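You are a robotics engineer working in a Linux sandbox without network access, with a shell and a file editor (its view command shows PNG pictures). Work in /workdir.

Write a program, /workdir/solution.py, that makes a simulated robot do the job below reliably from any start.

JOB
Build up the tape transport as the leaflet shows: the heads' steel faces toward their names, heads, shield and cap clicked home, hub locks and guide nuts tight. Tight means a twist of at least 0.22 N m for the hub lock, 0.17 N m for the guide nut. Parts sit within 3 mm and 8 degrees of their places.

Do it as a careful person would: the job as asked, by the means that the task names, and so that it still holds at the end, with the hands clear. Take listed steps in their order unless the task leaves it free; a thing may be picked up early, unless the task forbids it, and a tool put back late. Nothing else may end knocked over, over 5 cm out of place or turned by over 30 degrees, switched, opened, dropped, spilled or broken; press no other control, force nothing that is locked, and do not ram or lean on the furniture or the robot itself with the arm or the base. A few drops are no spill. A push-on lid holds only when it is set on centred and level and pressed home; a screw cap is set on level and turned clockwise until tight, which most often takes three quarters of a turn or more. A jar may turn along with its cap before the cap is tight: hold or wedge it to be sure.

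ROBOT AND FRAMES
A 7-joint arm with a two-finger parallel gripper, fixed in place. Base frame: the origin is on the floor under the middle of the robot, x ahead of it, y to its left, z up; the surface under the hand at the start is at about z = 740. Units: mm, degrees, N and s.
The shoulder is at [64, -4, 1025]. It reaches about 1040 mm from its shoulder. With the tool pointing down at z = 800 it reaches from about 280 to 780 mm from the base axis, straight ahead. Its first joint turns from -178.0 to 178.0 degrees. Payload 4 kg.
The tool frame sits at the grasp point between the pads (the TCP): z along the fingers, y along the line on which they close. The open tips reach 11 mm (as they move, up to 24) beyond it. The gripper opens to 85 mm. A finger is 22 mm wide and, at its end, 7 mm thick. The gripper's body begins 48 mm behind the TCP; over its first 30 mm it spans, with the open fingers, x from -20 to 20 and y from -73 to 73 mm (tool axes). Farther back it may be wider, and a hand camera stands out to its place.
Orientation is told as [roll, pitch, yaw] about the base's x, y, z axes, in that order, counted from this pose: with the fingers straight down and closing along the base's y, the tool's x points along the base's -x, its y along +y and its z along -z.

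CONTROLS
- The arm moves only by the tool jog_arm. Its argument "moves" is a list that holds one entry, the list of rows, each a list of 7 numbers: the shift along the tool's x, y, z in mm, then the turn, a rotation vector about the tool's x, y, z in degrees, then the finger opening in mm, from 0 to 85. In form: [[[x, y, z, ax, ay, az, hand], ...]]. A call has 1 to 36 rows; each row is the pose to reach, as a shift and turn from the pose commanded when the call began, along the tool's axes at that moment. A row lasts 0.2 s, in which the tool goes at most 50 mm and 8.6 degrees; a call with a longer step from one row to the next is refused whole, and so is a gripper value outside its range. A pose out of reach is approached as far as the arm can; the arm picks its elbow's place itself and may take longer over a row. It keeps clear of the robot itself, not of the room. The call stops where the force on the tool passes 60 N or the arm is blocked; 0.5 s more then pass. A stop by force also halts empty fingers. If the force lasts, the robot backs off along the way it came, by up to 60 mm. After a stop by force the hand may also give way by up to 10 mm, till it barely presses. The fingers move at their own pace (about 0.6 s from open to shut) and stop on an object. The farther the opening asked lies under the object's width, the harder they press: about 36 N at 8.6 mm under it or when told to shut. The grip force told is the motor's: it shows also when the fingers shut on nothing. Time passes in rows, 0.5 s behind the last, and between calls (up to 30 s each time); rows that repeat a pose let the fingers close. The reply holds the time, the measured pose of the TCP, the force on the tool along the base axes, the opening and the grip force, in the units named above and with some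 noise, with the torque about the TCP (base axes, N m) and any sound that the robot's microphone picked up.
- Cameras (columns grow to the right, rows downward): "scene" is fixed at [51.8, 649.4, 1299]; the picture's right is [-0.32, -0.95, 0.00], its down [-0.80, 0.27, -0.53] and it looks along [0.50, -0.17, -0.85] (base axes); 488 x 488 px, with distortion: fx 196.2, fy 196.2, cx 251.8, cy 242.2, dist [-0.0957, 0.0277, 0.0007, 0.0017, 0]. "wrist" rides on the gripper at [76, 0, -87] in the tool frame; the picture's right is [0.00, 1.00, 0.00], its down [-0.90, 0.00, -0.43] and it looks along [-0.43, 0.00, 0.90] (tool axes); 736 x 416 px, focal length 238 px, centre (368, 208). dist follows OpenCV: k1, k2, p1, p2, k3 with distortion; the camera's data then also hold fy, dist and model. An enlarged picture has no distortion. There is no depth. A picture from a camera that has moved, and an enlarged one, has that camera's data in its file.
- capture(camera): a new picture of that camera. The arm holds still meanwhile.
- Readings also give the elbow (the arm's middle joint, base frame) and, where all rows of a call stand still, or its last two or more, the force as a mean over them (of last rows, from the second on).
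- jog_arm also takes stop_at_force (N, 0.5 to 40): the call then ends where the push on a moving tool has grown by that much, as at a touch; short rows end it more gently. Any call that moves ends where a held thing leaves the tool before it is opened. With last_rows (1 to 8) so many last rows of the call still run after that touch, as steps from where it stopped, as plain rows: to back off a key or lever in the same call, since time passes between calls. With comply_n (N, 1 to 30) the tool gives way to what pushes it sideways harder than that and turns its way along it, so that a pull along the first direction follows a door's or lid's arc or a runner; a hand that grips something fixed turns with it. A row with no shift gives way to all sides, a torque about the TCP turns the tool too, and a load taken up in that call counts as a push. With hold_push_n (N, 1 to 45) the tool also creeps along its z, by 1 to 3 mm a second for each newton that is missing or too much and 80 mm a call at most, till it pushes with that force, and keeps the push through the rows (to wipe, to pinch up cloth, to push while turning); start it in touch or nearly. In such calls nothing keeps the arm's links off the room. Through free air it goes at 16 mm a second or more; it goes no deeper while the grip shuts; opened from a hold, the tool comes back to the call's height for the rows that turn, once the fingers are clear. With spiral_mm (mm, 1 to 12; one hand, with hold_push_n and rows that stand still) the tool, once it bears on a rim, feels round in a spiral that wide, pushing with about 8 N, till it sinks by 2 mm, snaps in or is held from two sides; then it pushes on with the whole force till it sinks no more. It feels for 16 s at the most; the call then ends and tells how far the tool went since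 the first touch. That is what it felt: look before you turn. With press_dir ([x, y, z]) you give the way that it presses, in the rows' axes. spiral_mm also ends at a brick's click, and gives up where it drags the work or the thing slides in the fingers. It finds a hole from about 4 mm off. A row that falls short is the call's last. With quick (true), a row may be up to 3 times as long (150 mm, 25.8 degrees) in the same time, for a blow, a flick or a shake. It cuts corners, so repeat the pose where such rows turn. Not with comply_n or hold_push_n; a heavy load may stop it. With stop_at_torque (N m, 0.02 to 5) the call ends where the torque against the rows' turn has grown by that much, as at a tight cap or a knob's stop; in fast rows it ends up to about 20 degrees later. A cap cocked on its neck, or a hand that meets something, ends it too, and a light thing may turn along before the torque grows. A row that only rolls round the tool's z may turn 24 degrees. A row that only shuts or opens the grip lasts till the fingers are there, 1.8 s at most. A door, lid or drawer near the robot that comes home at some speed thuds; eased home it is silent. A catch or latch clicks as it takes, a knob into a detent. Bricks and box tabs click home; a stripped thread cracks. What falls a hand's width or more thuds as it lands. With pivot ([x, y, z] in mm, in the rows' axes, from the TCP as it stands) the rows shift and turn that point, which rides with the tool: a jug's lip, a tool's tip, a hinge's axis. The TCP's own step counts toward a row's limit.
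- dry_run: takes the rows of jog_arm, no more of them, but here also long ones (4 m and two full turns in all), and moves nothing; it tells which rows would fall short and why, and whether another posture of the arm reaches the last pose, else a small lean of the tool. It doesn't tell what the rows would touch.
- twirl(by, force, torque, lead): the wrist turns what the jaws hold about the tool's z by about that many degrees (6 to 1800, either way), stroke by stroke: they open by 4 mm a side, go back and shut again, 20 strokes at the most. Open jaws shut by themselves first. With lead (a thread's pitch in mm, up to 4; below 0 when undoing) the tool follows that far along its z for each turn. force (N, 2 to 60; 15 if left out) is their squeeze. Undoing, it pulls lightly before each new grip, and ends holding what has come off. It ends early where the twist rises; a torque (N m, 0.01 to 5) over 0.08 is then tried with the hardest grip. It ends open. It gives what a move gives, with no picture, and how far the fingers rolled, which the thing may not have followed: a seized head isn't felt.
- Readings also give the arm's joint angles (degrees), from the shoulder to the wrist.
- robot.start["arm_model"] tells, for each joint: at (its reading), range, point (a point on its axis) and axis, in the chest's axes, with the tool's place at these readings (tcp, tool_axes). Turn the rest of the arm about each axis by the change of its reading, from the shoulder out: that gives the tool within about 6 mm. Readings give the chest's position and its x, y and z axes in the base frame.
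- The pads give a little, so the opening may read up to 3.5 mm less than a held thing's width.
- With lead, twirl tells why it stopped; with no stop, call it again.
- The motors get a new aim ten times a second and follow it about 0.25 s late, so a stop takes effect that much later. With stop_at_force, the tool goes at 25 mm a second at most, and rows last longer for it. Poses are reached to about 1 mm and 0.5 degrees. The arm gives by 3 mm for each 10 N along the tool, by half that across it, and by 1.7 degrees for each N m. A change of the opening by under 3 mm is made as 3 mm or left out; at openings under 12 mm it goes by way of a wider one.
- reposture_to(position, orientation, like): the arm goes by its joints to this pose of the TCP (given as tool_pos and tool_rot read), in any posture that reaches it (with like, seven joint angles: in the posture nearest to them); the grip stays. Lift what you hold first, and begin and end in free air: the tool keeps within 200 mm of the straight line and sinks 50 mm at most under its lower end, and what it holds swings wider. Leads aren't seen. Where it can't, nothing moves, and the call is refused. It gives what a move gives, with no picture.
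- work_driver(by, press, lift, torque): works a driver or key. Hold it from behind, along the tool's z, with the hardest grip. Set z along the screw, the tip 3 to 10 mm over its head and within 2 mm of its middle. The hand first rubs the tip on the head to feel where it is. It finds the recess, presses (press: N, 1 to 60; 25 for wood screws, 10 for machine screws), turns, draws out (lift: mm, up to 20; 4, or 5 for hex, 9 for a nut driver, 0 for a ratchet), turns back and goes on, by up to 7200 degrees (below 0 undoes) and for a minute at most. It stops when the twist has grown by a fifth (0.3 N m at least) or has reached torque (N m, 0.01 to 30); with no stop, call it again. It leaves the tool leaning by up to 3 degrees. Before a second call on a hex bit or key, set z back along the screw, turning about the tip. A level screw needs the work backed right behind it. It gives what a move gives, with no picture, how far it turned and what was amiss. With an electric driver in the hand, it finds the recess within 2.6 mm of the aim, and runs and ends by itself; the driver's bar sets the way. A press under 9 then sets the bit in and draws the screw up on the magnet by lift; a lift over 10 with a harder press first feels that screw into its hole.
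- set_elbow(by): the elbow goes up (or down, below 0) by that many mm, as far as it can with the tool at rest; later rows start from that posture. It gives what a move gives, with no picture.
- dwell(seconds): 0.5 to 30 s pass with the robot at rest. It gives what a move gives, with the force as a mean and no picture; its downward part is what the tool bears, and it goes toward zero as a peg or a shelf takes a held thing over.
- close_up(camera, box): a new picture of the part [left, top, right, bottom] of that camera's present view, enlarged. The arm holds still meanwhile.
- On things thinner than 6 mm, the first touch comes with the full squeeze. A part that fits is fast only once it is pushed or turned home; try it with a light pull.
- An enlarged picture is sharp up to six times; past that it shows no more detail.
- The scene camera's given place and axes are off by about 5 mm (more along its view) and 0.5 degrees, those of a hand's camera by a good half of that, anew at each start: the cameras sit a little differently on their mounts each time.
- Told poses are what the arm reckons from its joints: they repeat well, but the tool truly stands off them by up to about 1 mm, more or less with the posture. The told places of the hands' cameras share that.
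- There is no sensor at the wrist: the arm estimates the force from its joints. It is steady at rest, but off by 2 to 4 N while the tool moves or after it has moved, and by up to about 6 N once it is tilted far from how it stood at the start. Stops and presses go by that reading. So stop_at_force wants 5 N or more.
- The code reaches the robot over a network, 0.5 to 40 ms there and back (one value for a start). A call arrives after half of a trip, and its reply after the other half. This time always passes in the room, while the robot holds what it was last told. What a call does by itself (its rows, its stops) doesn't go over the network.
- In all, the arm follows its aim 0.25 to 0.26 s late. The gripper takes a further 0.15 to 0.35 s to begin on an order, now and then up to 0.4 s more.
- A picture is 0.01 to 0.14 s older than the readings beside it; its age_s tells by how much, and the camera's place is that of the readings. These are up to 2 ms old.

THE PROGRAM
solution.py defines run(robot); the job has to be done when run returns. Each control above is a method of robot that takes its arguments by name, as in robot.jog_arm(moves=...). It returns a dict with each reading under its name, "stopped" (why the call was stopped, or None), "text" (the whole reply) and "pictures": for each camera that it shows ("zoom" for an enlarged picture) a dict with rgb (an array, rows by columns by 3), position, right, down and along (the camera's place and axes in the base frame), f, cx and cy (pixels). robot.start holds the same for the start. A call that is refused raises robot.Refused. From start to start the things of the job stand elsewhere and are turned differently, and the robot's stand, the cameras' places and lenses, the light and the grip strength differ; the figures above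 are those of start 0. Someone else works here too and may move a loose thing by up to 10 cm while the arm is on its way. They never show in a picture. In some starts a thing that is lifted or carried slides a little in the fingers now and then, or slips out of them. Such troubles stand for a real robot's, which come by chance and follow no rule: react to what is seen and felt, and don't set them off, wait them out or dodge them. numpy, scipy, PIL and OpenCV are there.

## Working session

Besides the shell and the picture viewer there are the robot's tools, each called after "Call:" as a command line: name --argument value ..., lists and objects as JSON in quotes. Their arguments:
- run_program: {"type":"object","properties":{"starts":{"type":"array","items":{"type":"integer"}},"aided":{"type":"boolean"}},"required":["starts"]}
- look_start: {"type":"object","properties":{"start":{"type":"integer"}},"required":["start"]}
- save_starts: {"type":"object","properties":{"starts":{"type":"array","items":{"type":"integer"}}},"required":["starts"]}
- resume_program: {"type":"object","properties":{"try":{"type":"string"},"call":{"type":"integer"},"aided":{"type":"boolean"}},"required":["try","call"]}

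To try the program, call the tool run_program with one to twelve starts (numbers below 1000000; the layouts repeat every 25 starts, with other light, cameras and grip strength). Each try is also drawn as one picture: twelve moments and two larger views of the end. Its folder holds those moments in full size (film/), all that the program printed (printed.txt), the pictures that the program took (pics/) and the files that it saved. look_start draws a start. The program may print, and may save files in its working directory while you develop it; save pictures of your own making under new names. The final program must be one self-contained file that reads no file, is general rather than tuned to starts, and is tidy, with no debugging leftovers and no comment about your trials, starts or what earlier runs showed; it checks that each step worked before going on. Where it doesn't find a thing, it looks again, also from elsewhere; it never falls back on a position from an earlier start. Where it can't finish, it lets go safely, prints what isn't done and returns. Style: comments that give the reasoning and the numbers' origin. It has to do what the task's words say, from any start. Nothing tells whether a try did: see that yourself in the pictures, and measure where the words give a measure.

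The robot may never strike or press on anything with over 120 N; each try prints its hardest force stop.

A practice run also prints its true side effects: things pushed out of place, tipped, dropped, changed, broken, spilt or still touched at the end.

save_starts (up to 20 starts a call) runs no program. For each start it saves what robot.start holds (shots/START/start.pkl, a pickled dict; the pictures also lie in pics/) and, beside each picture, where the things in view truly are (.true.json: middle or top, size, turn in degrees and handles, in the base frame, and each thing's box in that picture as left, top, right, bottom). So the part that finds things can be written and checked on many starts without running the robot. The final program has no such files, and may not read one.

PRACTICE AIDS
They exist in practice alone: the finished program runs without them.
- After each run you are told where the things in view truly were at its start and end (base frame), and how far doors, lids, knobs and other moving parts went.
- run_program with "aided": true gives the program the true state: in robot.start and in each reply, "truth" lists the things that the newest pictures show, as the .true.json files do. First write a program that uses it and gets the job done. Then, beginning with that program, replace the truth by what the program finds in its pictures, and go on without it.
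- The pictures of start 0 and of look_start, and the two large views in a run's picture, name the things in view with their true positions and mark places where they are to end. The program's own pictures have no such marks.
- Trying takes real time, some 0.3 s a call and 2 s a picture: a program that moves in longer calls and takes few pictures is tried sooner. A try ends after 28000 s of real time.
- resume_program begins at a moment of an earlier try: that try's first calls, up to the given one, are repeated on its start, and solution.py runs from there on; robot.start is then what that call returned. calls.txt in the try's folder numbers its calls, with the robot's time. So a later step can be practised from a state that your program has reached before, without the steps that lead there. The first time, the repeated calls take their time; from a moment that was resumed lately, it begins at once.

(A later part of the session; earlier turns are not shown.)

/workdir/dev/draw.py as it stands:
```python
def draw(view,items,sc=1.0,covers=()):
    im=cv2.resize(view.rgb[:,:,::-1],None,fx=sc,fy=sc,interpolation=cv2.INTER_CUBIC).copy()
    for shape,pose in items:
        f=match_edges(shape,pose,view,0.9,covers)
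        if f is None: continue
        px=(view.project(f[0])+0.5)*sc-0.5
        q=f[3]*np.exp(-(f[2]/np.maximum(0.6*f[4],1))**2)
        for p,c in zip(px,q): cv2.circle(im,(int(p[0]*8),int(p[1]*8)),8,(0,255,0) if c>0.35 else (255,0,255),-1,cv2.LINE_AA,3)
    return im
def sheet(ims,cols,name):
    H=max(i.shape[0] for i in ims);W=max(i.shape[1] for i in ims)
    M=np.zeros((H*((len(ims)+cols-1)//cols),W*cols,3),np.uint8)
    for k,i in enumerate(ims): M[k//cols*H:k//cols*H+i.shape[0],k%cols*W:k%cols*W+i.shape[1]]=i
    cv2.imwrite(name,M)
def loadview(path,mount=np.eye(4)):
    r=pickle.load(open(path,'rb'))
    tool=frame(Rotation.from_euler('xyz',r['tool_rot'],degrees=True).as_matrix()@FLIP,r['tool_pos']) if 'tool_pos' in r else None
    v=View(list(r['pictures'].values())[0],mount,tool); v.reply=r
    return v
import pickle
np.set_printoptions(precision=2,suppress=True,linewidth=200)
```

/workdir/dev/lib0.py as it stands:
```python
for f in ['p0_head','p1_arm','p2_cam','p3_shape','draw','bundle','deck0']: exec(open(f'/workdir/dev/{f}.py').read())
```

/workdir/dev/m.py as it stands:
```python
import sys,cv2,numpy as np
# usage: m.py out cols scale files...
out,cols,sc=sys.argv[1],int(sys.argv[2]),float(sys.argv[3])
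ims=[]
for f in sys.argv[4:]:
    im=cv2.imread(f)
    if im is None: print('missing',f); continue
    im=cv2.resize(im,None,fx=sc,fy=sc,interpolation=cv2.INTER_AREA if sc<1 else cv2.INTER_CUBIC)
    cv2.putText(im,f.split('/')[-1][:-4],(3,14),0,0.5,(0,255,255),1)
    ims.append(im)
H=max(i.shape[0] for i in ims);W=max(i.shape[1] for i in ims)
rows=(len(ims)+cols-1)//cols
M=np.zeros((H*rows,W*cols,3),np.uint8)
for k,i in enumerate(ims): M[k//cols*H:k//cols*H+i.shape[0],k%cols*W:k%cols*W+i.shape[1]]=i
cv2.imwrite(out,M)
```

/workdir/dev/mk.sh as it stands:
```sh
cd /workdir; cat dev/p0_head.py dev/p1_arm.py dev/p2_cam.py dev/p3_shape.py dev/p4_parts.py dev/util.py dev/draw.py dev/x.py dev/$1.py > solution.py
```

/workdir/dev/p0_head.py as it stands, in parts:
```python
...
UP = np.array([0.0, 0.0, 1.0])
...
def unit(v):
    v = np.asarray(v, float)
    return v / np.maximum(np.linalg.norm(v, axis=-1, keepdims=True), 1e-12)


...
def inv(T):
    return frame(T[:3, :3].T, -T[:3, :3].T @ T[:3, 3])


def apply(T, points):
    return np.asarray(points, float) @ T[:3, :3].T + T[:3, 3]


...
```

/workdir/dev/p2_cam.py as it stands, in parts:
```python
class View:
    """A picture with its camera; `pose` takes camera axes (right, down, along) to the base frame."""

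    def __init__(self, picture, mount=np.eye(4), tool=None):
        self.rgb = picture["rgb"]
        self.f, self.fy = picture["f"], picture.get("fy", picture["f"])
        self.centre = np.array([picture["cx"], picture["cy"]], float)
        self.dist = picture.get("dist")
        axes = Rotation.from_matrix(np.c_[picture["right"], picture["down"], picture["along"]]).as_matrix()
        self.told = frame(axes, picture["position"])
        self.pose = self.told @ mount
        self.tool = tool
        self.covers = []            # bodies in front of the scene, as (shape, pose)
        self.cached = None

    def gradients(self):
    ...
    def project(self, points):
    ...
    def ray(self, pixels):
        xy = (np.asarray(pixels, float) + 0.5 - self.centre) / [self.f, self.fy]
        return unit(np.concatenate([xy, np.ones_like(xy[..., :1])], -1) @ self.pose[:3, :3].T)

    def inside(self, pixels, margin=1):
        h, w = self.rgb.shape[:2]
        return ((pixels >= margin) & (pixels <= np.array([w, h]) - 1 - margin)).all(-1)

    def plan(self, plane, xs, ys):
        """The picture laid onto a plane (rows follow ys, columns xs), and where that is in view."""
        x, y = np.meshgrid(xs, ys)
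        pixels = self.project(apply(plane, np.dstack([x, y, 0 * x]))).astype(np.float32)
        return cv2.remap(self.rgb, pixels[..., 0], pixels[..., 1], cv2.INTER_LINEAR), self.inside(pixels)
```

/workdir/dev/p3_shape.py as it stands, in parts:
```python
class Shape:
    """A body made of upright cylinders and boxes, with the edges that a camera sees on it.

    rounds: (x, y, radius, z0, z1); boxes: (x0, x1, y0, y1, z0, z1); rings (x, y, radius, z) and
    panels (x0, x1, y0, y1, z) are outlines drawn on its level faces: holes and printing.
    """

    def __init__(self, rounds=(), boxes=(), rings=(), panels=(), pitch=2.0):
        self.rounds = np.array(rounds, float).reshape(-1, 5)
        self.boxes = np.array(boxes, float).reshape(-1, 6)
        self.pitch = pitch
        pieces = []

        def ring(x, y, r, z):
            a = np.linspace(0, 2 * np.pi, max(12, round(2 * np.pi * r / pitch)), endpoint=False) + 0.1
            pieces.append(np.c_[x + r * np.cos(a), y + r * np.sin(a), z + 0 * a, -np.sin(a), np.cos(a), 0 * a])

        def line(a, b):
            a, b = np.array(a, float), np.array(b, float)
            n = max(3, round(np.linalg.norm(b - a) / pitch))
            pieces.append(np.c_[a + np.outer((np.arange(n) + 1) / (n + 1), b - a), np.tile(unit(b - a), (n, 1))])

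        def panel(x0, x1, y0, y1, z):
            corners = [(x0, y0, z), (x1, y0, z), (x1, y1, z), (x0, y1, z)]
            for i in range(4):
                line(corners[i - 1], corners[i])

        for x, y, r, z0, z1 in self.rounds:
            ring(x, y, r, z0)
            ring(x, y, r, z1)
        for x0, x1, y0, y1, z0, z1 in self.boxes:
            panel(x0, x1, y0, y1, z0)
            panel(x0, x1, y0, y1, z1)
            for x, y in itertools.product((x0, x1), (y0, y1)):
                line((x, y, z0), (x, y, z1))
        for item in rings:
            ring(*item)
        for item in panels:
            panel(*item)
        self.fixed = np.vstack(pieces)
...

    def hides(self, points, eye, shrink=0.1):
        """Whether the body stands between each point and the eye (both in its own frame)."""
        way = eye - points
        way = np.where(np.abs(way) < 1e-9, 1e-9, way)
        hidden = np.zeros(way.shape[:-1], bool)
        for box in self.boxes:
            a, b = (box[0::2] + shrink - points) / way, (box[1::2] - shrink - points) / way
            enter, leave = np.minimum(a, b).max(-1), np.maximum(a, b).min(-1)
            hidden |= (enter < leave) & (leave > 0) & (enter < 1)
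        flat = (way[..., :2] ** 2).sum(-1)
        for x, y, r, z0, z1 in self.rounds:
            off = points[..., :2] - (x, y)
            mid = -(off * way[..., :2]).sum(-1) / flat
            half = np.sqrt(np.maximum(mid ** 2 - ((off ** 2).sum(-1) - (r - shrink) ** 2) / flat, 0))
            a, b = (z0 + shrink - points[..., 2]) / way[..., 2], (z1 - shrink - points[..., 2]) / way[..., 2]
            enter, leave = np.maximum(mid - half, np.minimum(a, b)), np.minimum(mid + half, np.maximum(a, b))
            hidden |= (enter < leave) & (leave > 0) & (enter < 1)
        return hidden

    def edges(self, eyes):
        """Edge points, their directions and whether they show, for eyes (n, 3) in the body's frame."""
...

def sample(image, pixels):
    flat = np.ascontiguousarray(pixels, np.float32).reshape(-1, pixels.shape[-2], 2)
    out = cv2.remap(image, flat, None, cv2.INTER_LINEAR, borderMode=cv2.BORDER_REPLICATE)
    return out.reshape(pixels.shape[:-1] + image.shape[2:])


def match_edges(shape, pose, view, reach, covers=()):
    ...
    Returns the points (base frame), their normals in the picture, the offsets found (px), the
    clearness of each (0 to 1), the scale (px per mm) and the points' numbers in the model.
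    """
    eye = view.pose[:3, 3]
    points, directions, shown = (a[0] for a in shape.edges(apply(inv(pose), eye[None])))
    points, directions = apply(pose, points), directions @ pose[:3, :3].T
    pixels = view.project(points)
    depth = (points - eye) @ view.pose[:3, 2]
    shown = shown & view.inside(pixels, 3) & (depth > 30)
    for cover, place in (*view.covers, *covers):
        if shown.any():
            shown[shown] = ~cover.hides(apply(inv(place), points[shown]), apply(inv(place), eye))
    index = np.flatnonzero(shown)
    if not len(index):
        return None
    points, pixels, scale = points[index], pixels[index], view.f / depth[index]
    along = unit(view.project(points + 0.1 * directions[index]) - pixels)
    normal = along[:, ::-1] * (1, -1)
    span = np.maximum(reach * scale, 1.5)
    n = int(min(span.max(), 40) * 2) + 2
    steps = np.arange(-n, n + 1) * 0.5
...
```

View /workdir/view/a.png

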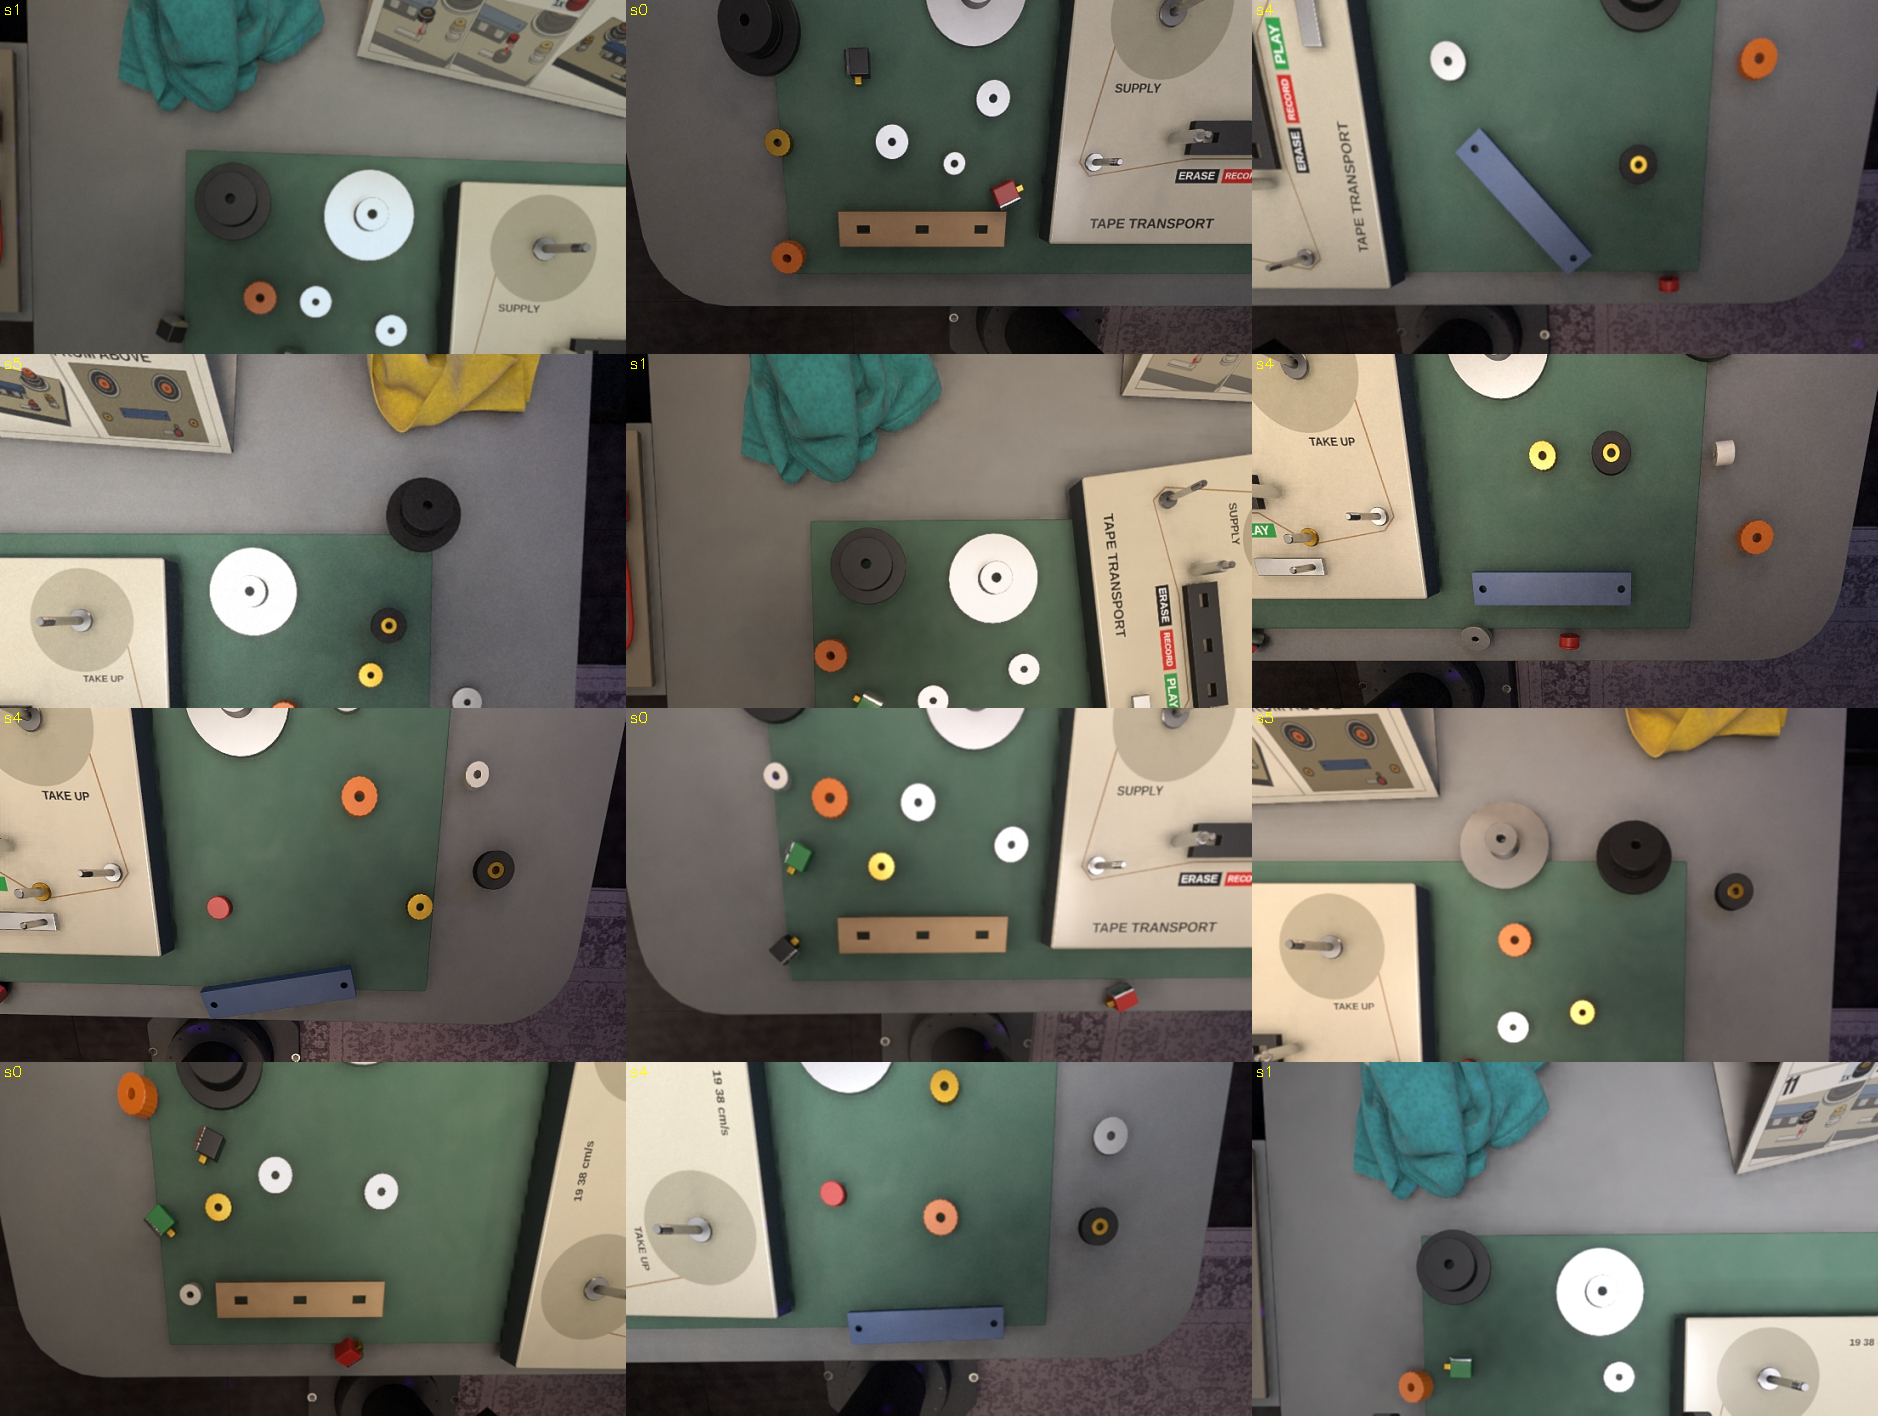

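```bash
cd /workdir && ls runs/004_start3 runs/003_start3 runs/002_start1| tr '\n' ' '; grep -l leaflet shots/*/pics/*.true.json | head -30; python - <<'EOF'
import json,glob
for f in sorted(glob.glob('/workdir/shots/*/pics/*.true.json')):
    for t in json.load(open(f))['things']:
        if not t['name'].startswith(('transport','reel','hub','guide','pinch')): print(f.split('/')[3],t['name'],t['centre'],t['size'],t['yaw'],t['tilt'])
EOF
python dev/m.py view/a.png 3 0.85 runs/010_start4/s2.png runs/010_start12/s2.png runs/010_start12/wide.png shots/4/pics/000_scene.png shots/12/pics/000_scene.png shots/7/pics/000_scene.png
```

```text
runs/002_start1: pics  runs/003_start3: calls.txt film film.png pics printed.txt solution.py w0.png z0.png z1.png z2.png z3.png z4.png  runs/004_start3: calls.txt film film.png pics printed.txt solution.py w0.png z0.png z1.png z2.png z3.png z4.png z5.png z6.png z7.png z8.png 18 black erase head [184.0, 605.0, 758.0] [20.0, 24.0, 29.0] 29.0 90
18 black erase head [184.0, 605.0, 758.0] [20.0, 24.0, 29.0] 29.0 90
```

View /workdir/view/a.png

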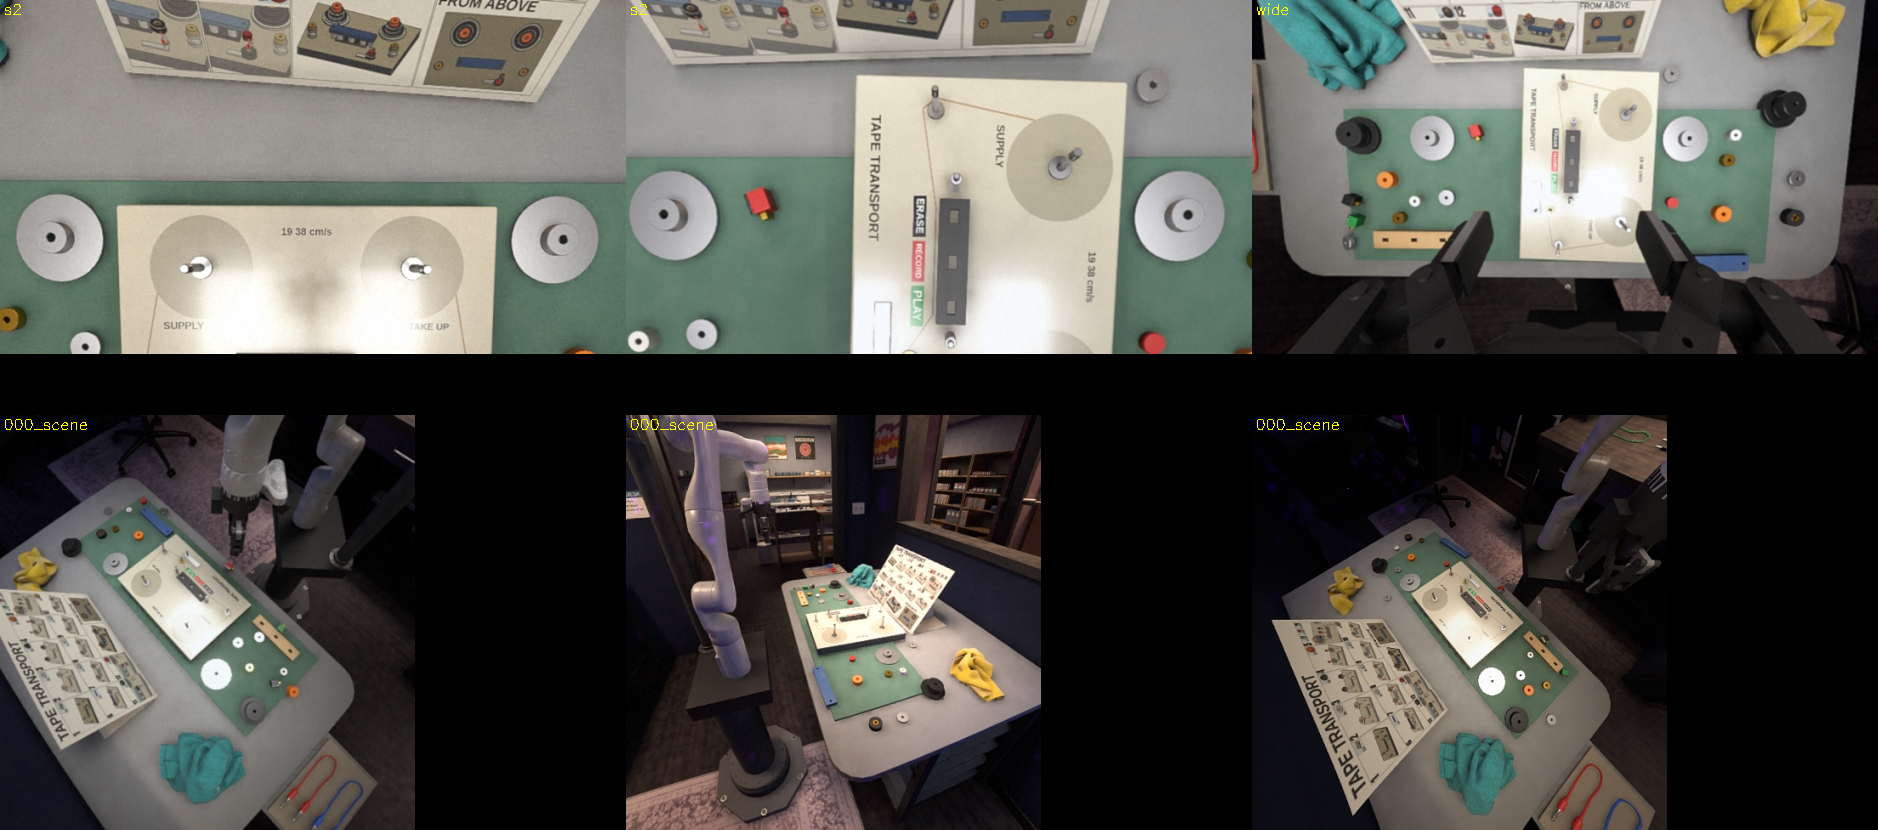

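```bash
cd /workdir && cat > dev/t.py <<'EOF'
exec(open('dev/lib0.py').read())
from scipy.optimize import least_squares
for st,bot,top in ((4,[(128,72),(535,101)],[(None),(62,749-415)]),(12,[(671-626,66),(1093-626,54)],[(897-626,545-415),(954-626,571-415)])):
    v=loadview(f'runs/010_start{st}/s2.pkl'); d=v.ray(np.array(bot)/0.85); e=v.pose[:3,3]
    B=e+d*((741-e[2])/d[:,2:]); M=pickle.load(open(f'runs/010_start{st}/mat.pkl','rb'))
    print(apply(inv(M),B),np.linalg.norm(B[1]-B[0]))
    sc=View(pickle.load(open(f'shots/{st}/start.pkl','rb'))['pictures']['scene'])
    n=np.cross(UP,unit(B[1]-B[0]))
    for b,t in zip(B if st==12 else B[::-1],top):
        if t is None: continue
        r=least_squares(lambda p:sc.project(b+p[0]*n+p[1]*UP)-np.array(t)/0.85,[150,265]); print(r.x,r.fun,np.degrees(np.arctan2(*r.x)),np.hypot(*r.x))
EOF
python dev/t.py
```

```text
[[-189.29  251.76   -7.  ]
 [ 226.15  223.77   -7.  ]] 416.3764530299649
[173.13 250.1 ] [ 0. -0.] 34.692339609092436 304.17837584178346
[[-275.8   258.69   -7.  ]
 [ 154.72  271.93   -7.  ]] 430.72089952086077
[163.3  246.61] [ 0. -0.] 33.512718460168365 295.7735407003004
[139.48 260.54] [-0.  0.] 28.162214691486618 295.52923925494235
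```

```bash
cd /workdir
python - <<'EOF'
s=open('dev/p3_shape.py').read()
a=s.index('class Shape:'); b=s.index('        def ring(x, y, r, z):')
s=s[:a]+'''class Shape:
    """A body made of upright cylinders and boxes, with the edges that a camera sees on it.

    rounds: (x, y, radius, z0, z1); boxes: (x0, x1, y0, y1, z0, z1); rings (x, y, radius, z) and
    panels (x0, x1, y0, y1, z) are outlines drawn on its level faces: holes and printing.
    Plain boxes take up room but show no edges. Tints name the colours of the rounds, then the boxes.
    """

    def __init__(self, rounds=(), boxes=(), rings=(), panels=(), plain=(), tints=(), pitch=2.0):
        self.rounds = np.array(rounds, float).reshape(-1, 5)
        self.boxes = np.array([*boxes, *plain], float).reshape(-1, 6)
        self.tints = list(tints)
        self.pitch = pitch
        pieces = []

'''+s[b:]
s=s.replace("for x0, x1, y0, y1, z0, z1 in self.boxes:\n            panel","for x0, x1, y0, y1, z0, z1 in boxes:\n            panel")
s=s.replace('''
    def hides(''','''        self.skin = self.patches()
        self.points = np.vstack([self.fixed[::2, :3], self.skin[:, :3]])
        self.middle = (self.points.min(0) + self.points.max(0)) / 2
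        self.size = np.linalg.norm(self.points - self.middle, axis=1).max()

    def patches(self):
        """Small patches of the surface, as rows of place, normal, area and the solid's number."""
        def cells(low, high):
            n = int(np.clip((high - low) / (2.5 * self.pitch), 2, 16))
            return low + (np.arange(n) + 0.5) * (high - low) / n

        rows = []
        for number, (x, y, r, z0, z1) in enumerate(self.rounds):
            around, heights, radii = cells(0, 2 * np.pi * r) / r, cells(z0, z1), cells(0.35 * r, r)
            for c, s in zip(np.cos(around), np.sin(around)):
                rows += [(x + r * c, y + r * s, z, c, s, 0, 2 * np.pi * r * (z1 - z0) / len(around) / len(heights), number)
                         for z in heights]
                rows += [(x + d * c, y + d * s, z, 0, 0, up, 2 * np.pi * d * 0.65 * r / len(around) / len(radii), number)
                         for d in radii for z, up in ((z0, -1), (z1, 1))]
        for number, box in enumerate(self.boxes, len(self.rounds)):
            spans = box.reshape(3, 2)
            for axis, side in itertools.product(range(3), (0, 1)):
                places = list(itertools.product(*(spans[i, side:side + 1] if i == axis else cells(*spans[i])
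                                                  for i in range(3))))
                area = np.prod(np.delete(np.diff(spans), axis)) / len(places)
                rows += [(*p, *np.eye(3)[axis] * (2 * side - 1), area, number) for p in places]
        rows = np.array(rows)
        return rows[self.distance(rows[:, :3] + 0.2 * rows[:, 3:6]) > 0]

    def distance(self, points):
        """How far points (in the body's frame) lie outside the body; below 0 inside."""
        x, y, z = np.moveaxis(points, -1, 0)
        gaps = [(np.maximum(x0 - x, x - x1), np.maximum(y0 - y, y - y1), np.maximum(z0 - z, z - z1))
                for x0, x1, y0, y1, z0, z1 in self.boxes]
        gaps += [(np.hypot(x - cx, y - cy) - r, np.maximum(z0 - z, z - z1)) for cx, cy, r, z0, z1 in self.rounds]
        return np.min([np.sqrt(sum(np.maximum(g, 0) ** 2 for g in gap)) + np.minimum(np.max(gap, 0), 0)
                       for gap in gaps], 0)

    def hides(''',1)
s=s.replace('''def sample(image''','''    def faces(self, eyes):
        """How large each patch of the skin looks from each eye (n, 3); 0 where it is hidden."""
        points, normals = self.skin[:, :3], self.skin[:, 3:6]
        facing = np.maximum((unit(eyes[:, None] - points) * normals).sum(-1), 0)
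        return facing * self.skin[:, 6] * ~self.hides(points, eyes[:, None])


def sample(image''',1).replace("~end_on\n\n\n    def faces","~end_on\n\n    def faces")
s=s.replace('''    shown = shown & view.inside(pixels, 3) & (depth > 30)
    for cover, place in (*view.covers, *covers):
        if shown.any():
            shown[shown] = ~cover.hides(apply(inv(place), points[shown]), apply(inv(place), eye))
''','''    shown = shown.copy()
    shown[shown] = view.sees(points[shown], covers)
''')
open('dev/p3_shape.py','w').write(s)

s=open('dev/p2_cam.py').read()
a=s.index('    def plan(')
s=s[:a]+'''    def sees(self, points, covers=()):
        """Whether points lie in the picture with none of the covers in front of them."""
        eye = self.pose[:3, 3]
        seen = self.inside(self.project(points), 3) & ((points - eye) @ self.pose[:3, 2] > 30)
        for shape, pose in (*self.covers, *covers):
            local, origin = apply(inv(pose), points[seen]), apply(inv(pose), eye)
            near = np.linalg.norm(np.cross(unit(local - origin), shape.middle - origin), axis=-1) < shape.size
            if near.any():
                near[near] = shape.hides(local[near], origin)
                seen[seen] = ~near
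        return seen

    def plan(self, image, points):
        """An image of the picture's size, laid onto a grid of points (rows, columns, 3)."""
        pixels = self.project(points).astype(np.float32)
        row, column = points.shape[0] // 2, points.shape[1] // 2
        stride = np.linalg.norm(pixels[row, column] - pixels[row, column - 1])
        if stride > 1.2:
            image = cv2.GaussianBlur(image, (0, 0), min(0.4 * stride, 5))
        return cv2.remap(image, pixels, None, cv2.INTER_LINEAR, borderMode=cv2.BORDER_REPLICATE)

    def tint(self, name):
        """How well each pixel suits a colour, from 0 to 1; `white` takes the cast out first."""
        if self.tints is None:
            image = cv2.GaussianBlur(self.rgb.astype(np.float32), (0, 0), 1.0) / self.white.astype(np.float32)
            hue, value = cv2.cvtColor(image, cv2.COLOR_RGB2HSV)[..., 0], image.max(2)
            chroma = value - image.min(2)
            small = cv2.resize(value, None, fx=0.1, fy=0.1, interpolation=cv2.INTER_AREA).clip(0, 255)
            level = cv2.resize(cv2.medianBlur(small.astype(np.uint8), 31), value.shape[::-1]) + np.float32(5)
            rich = chroma / (value + 15)
            self.tints = {key: np.exp(-(((hue - middle + 180) % 360 - 180) / width) ** 4) * ramp(rich, low, low + 0.14)
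                          for key, (middle, width, low) in HUES.items()}
            self.tints["black"] = ramp(value / level, 0.85, 0.55) * ramp(chroma / level, 0.16, 0.08)
            self.tints["pale"] = ramp(rich, 0.28, 0.18) * ramp(value / level, 0.5, 0.9)
            self.tints["bright"] = ramp(rich, 0.45, 0.3) * ramp(value / np.percentile(level, 20), 1.2, 1.6)
        return self.tints[name]


'''
s=s.replace('''class View:''','''# The colours of the things: middle and half width of the hue (degrees), and the least saturation.
HUES = {"red": (-2, 15, 0.28), "orange": (21, 12, 0.36), "wood": (28, 14, 0.22), "brass": (47, 16, 0.28),
        "green": (130, 24, 0.3), "blue": (220, 22, 0.14)}


def ramp(value, none, full):
    return np.clip((value - none) / (full - none), 0, 1)


class View:''')
s=s.replace("def __init__(self, picture, mount=np.eye(4), tool=None):","def __init__(self, picture, mount=np.eye(4), white=np.ones(3)):")
s=s.replace("        self.tool = tool\n","        self.white = white\n").replace("        self.cached = None\n","        self.cached = self.tints = None\n")
open('dev/p2_cam.py','w').write(s)
s=open('dev/draw.py').read()
s=s.replace("v=View(list(r['pictures'].values())[0],mount,tool); v.reply=r","v=View(list(r['pictures'].values())[0],mount); v.reply=r; v.tool=tool")
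open('dev/draw.py','w').write(s)
EOF
cat > dev/t.py <<'EOF'
exec(open('dev/lib0.py').read())
ims=[]
for st,k in ((0,1),(1,0),(2,4),(8,0),(11,0),(12,4),(7,4),(6,4)):
    M=pickle.load(open(f'runs/010_start{st}/mat.pkl','rb'))
    V=[loadview(f'runs/010_start{st}/s{j}.pkl') for j in range(6)]
    x,y=np.meshgrid(np.r_[-560:-460:10,460:560:10],np.arange(-120,200,10)); P=apply(M,np.dstack([x,y,0*x-8]))
    c=np.vstack([v.plan(v.rgb,P)[v.sees(P)] for v in V]).astype(float); w=np.median(c/c.mean(1,keepdims=True),0); print(st,w,np.median(c))
    v=V[k]; v.white=w
    out=np.zeros(v.rgb.shape)+0.35
    for n,c in dict(black=(0,0,0),pale=(.8,.8,.8),red=(0,0,1),orange=(0,.5,1),brass=(0,1,1),green=(0,1,0),blue=(1,0,0)).items():
        t=v.tint(n)[...,None]; out=out*(1-t)+t*np.array(c)
    ims.append(cv2.resize((out*255).astype(np.uint8),None,fx=.6,fy=.6,interpolation=cv2.INTER_AREA))
sheet(ims,4,'view/a.png')
EOF
python dev/t.py
```

```text
0 [1.02 1.01 0.96] 86.0
1 [1.02 0.98 1.01] 80.0
2 [1.05 1.   0.95] 94.0
8 [1.05 0.99 0.96] 105.0
11 [1.08 1.   0.92] 95.0
12 [1.02 1.   0.98] 107.0
7 [1.08 1.   0.93] 95.0
6 [1.09 0.99 0.91] 101.0
```

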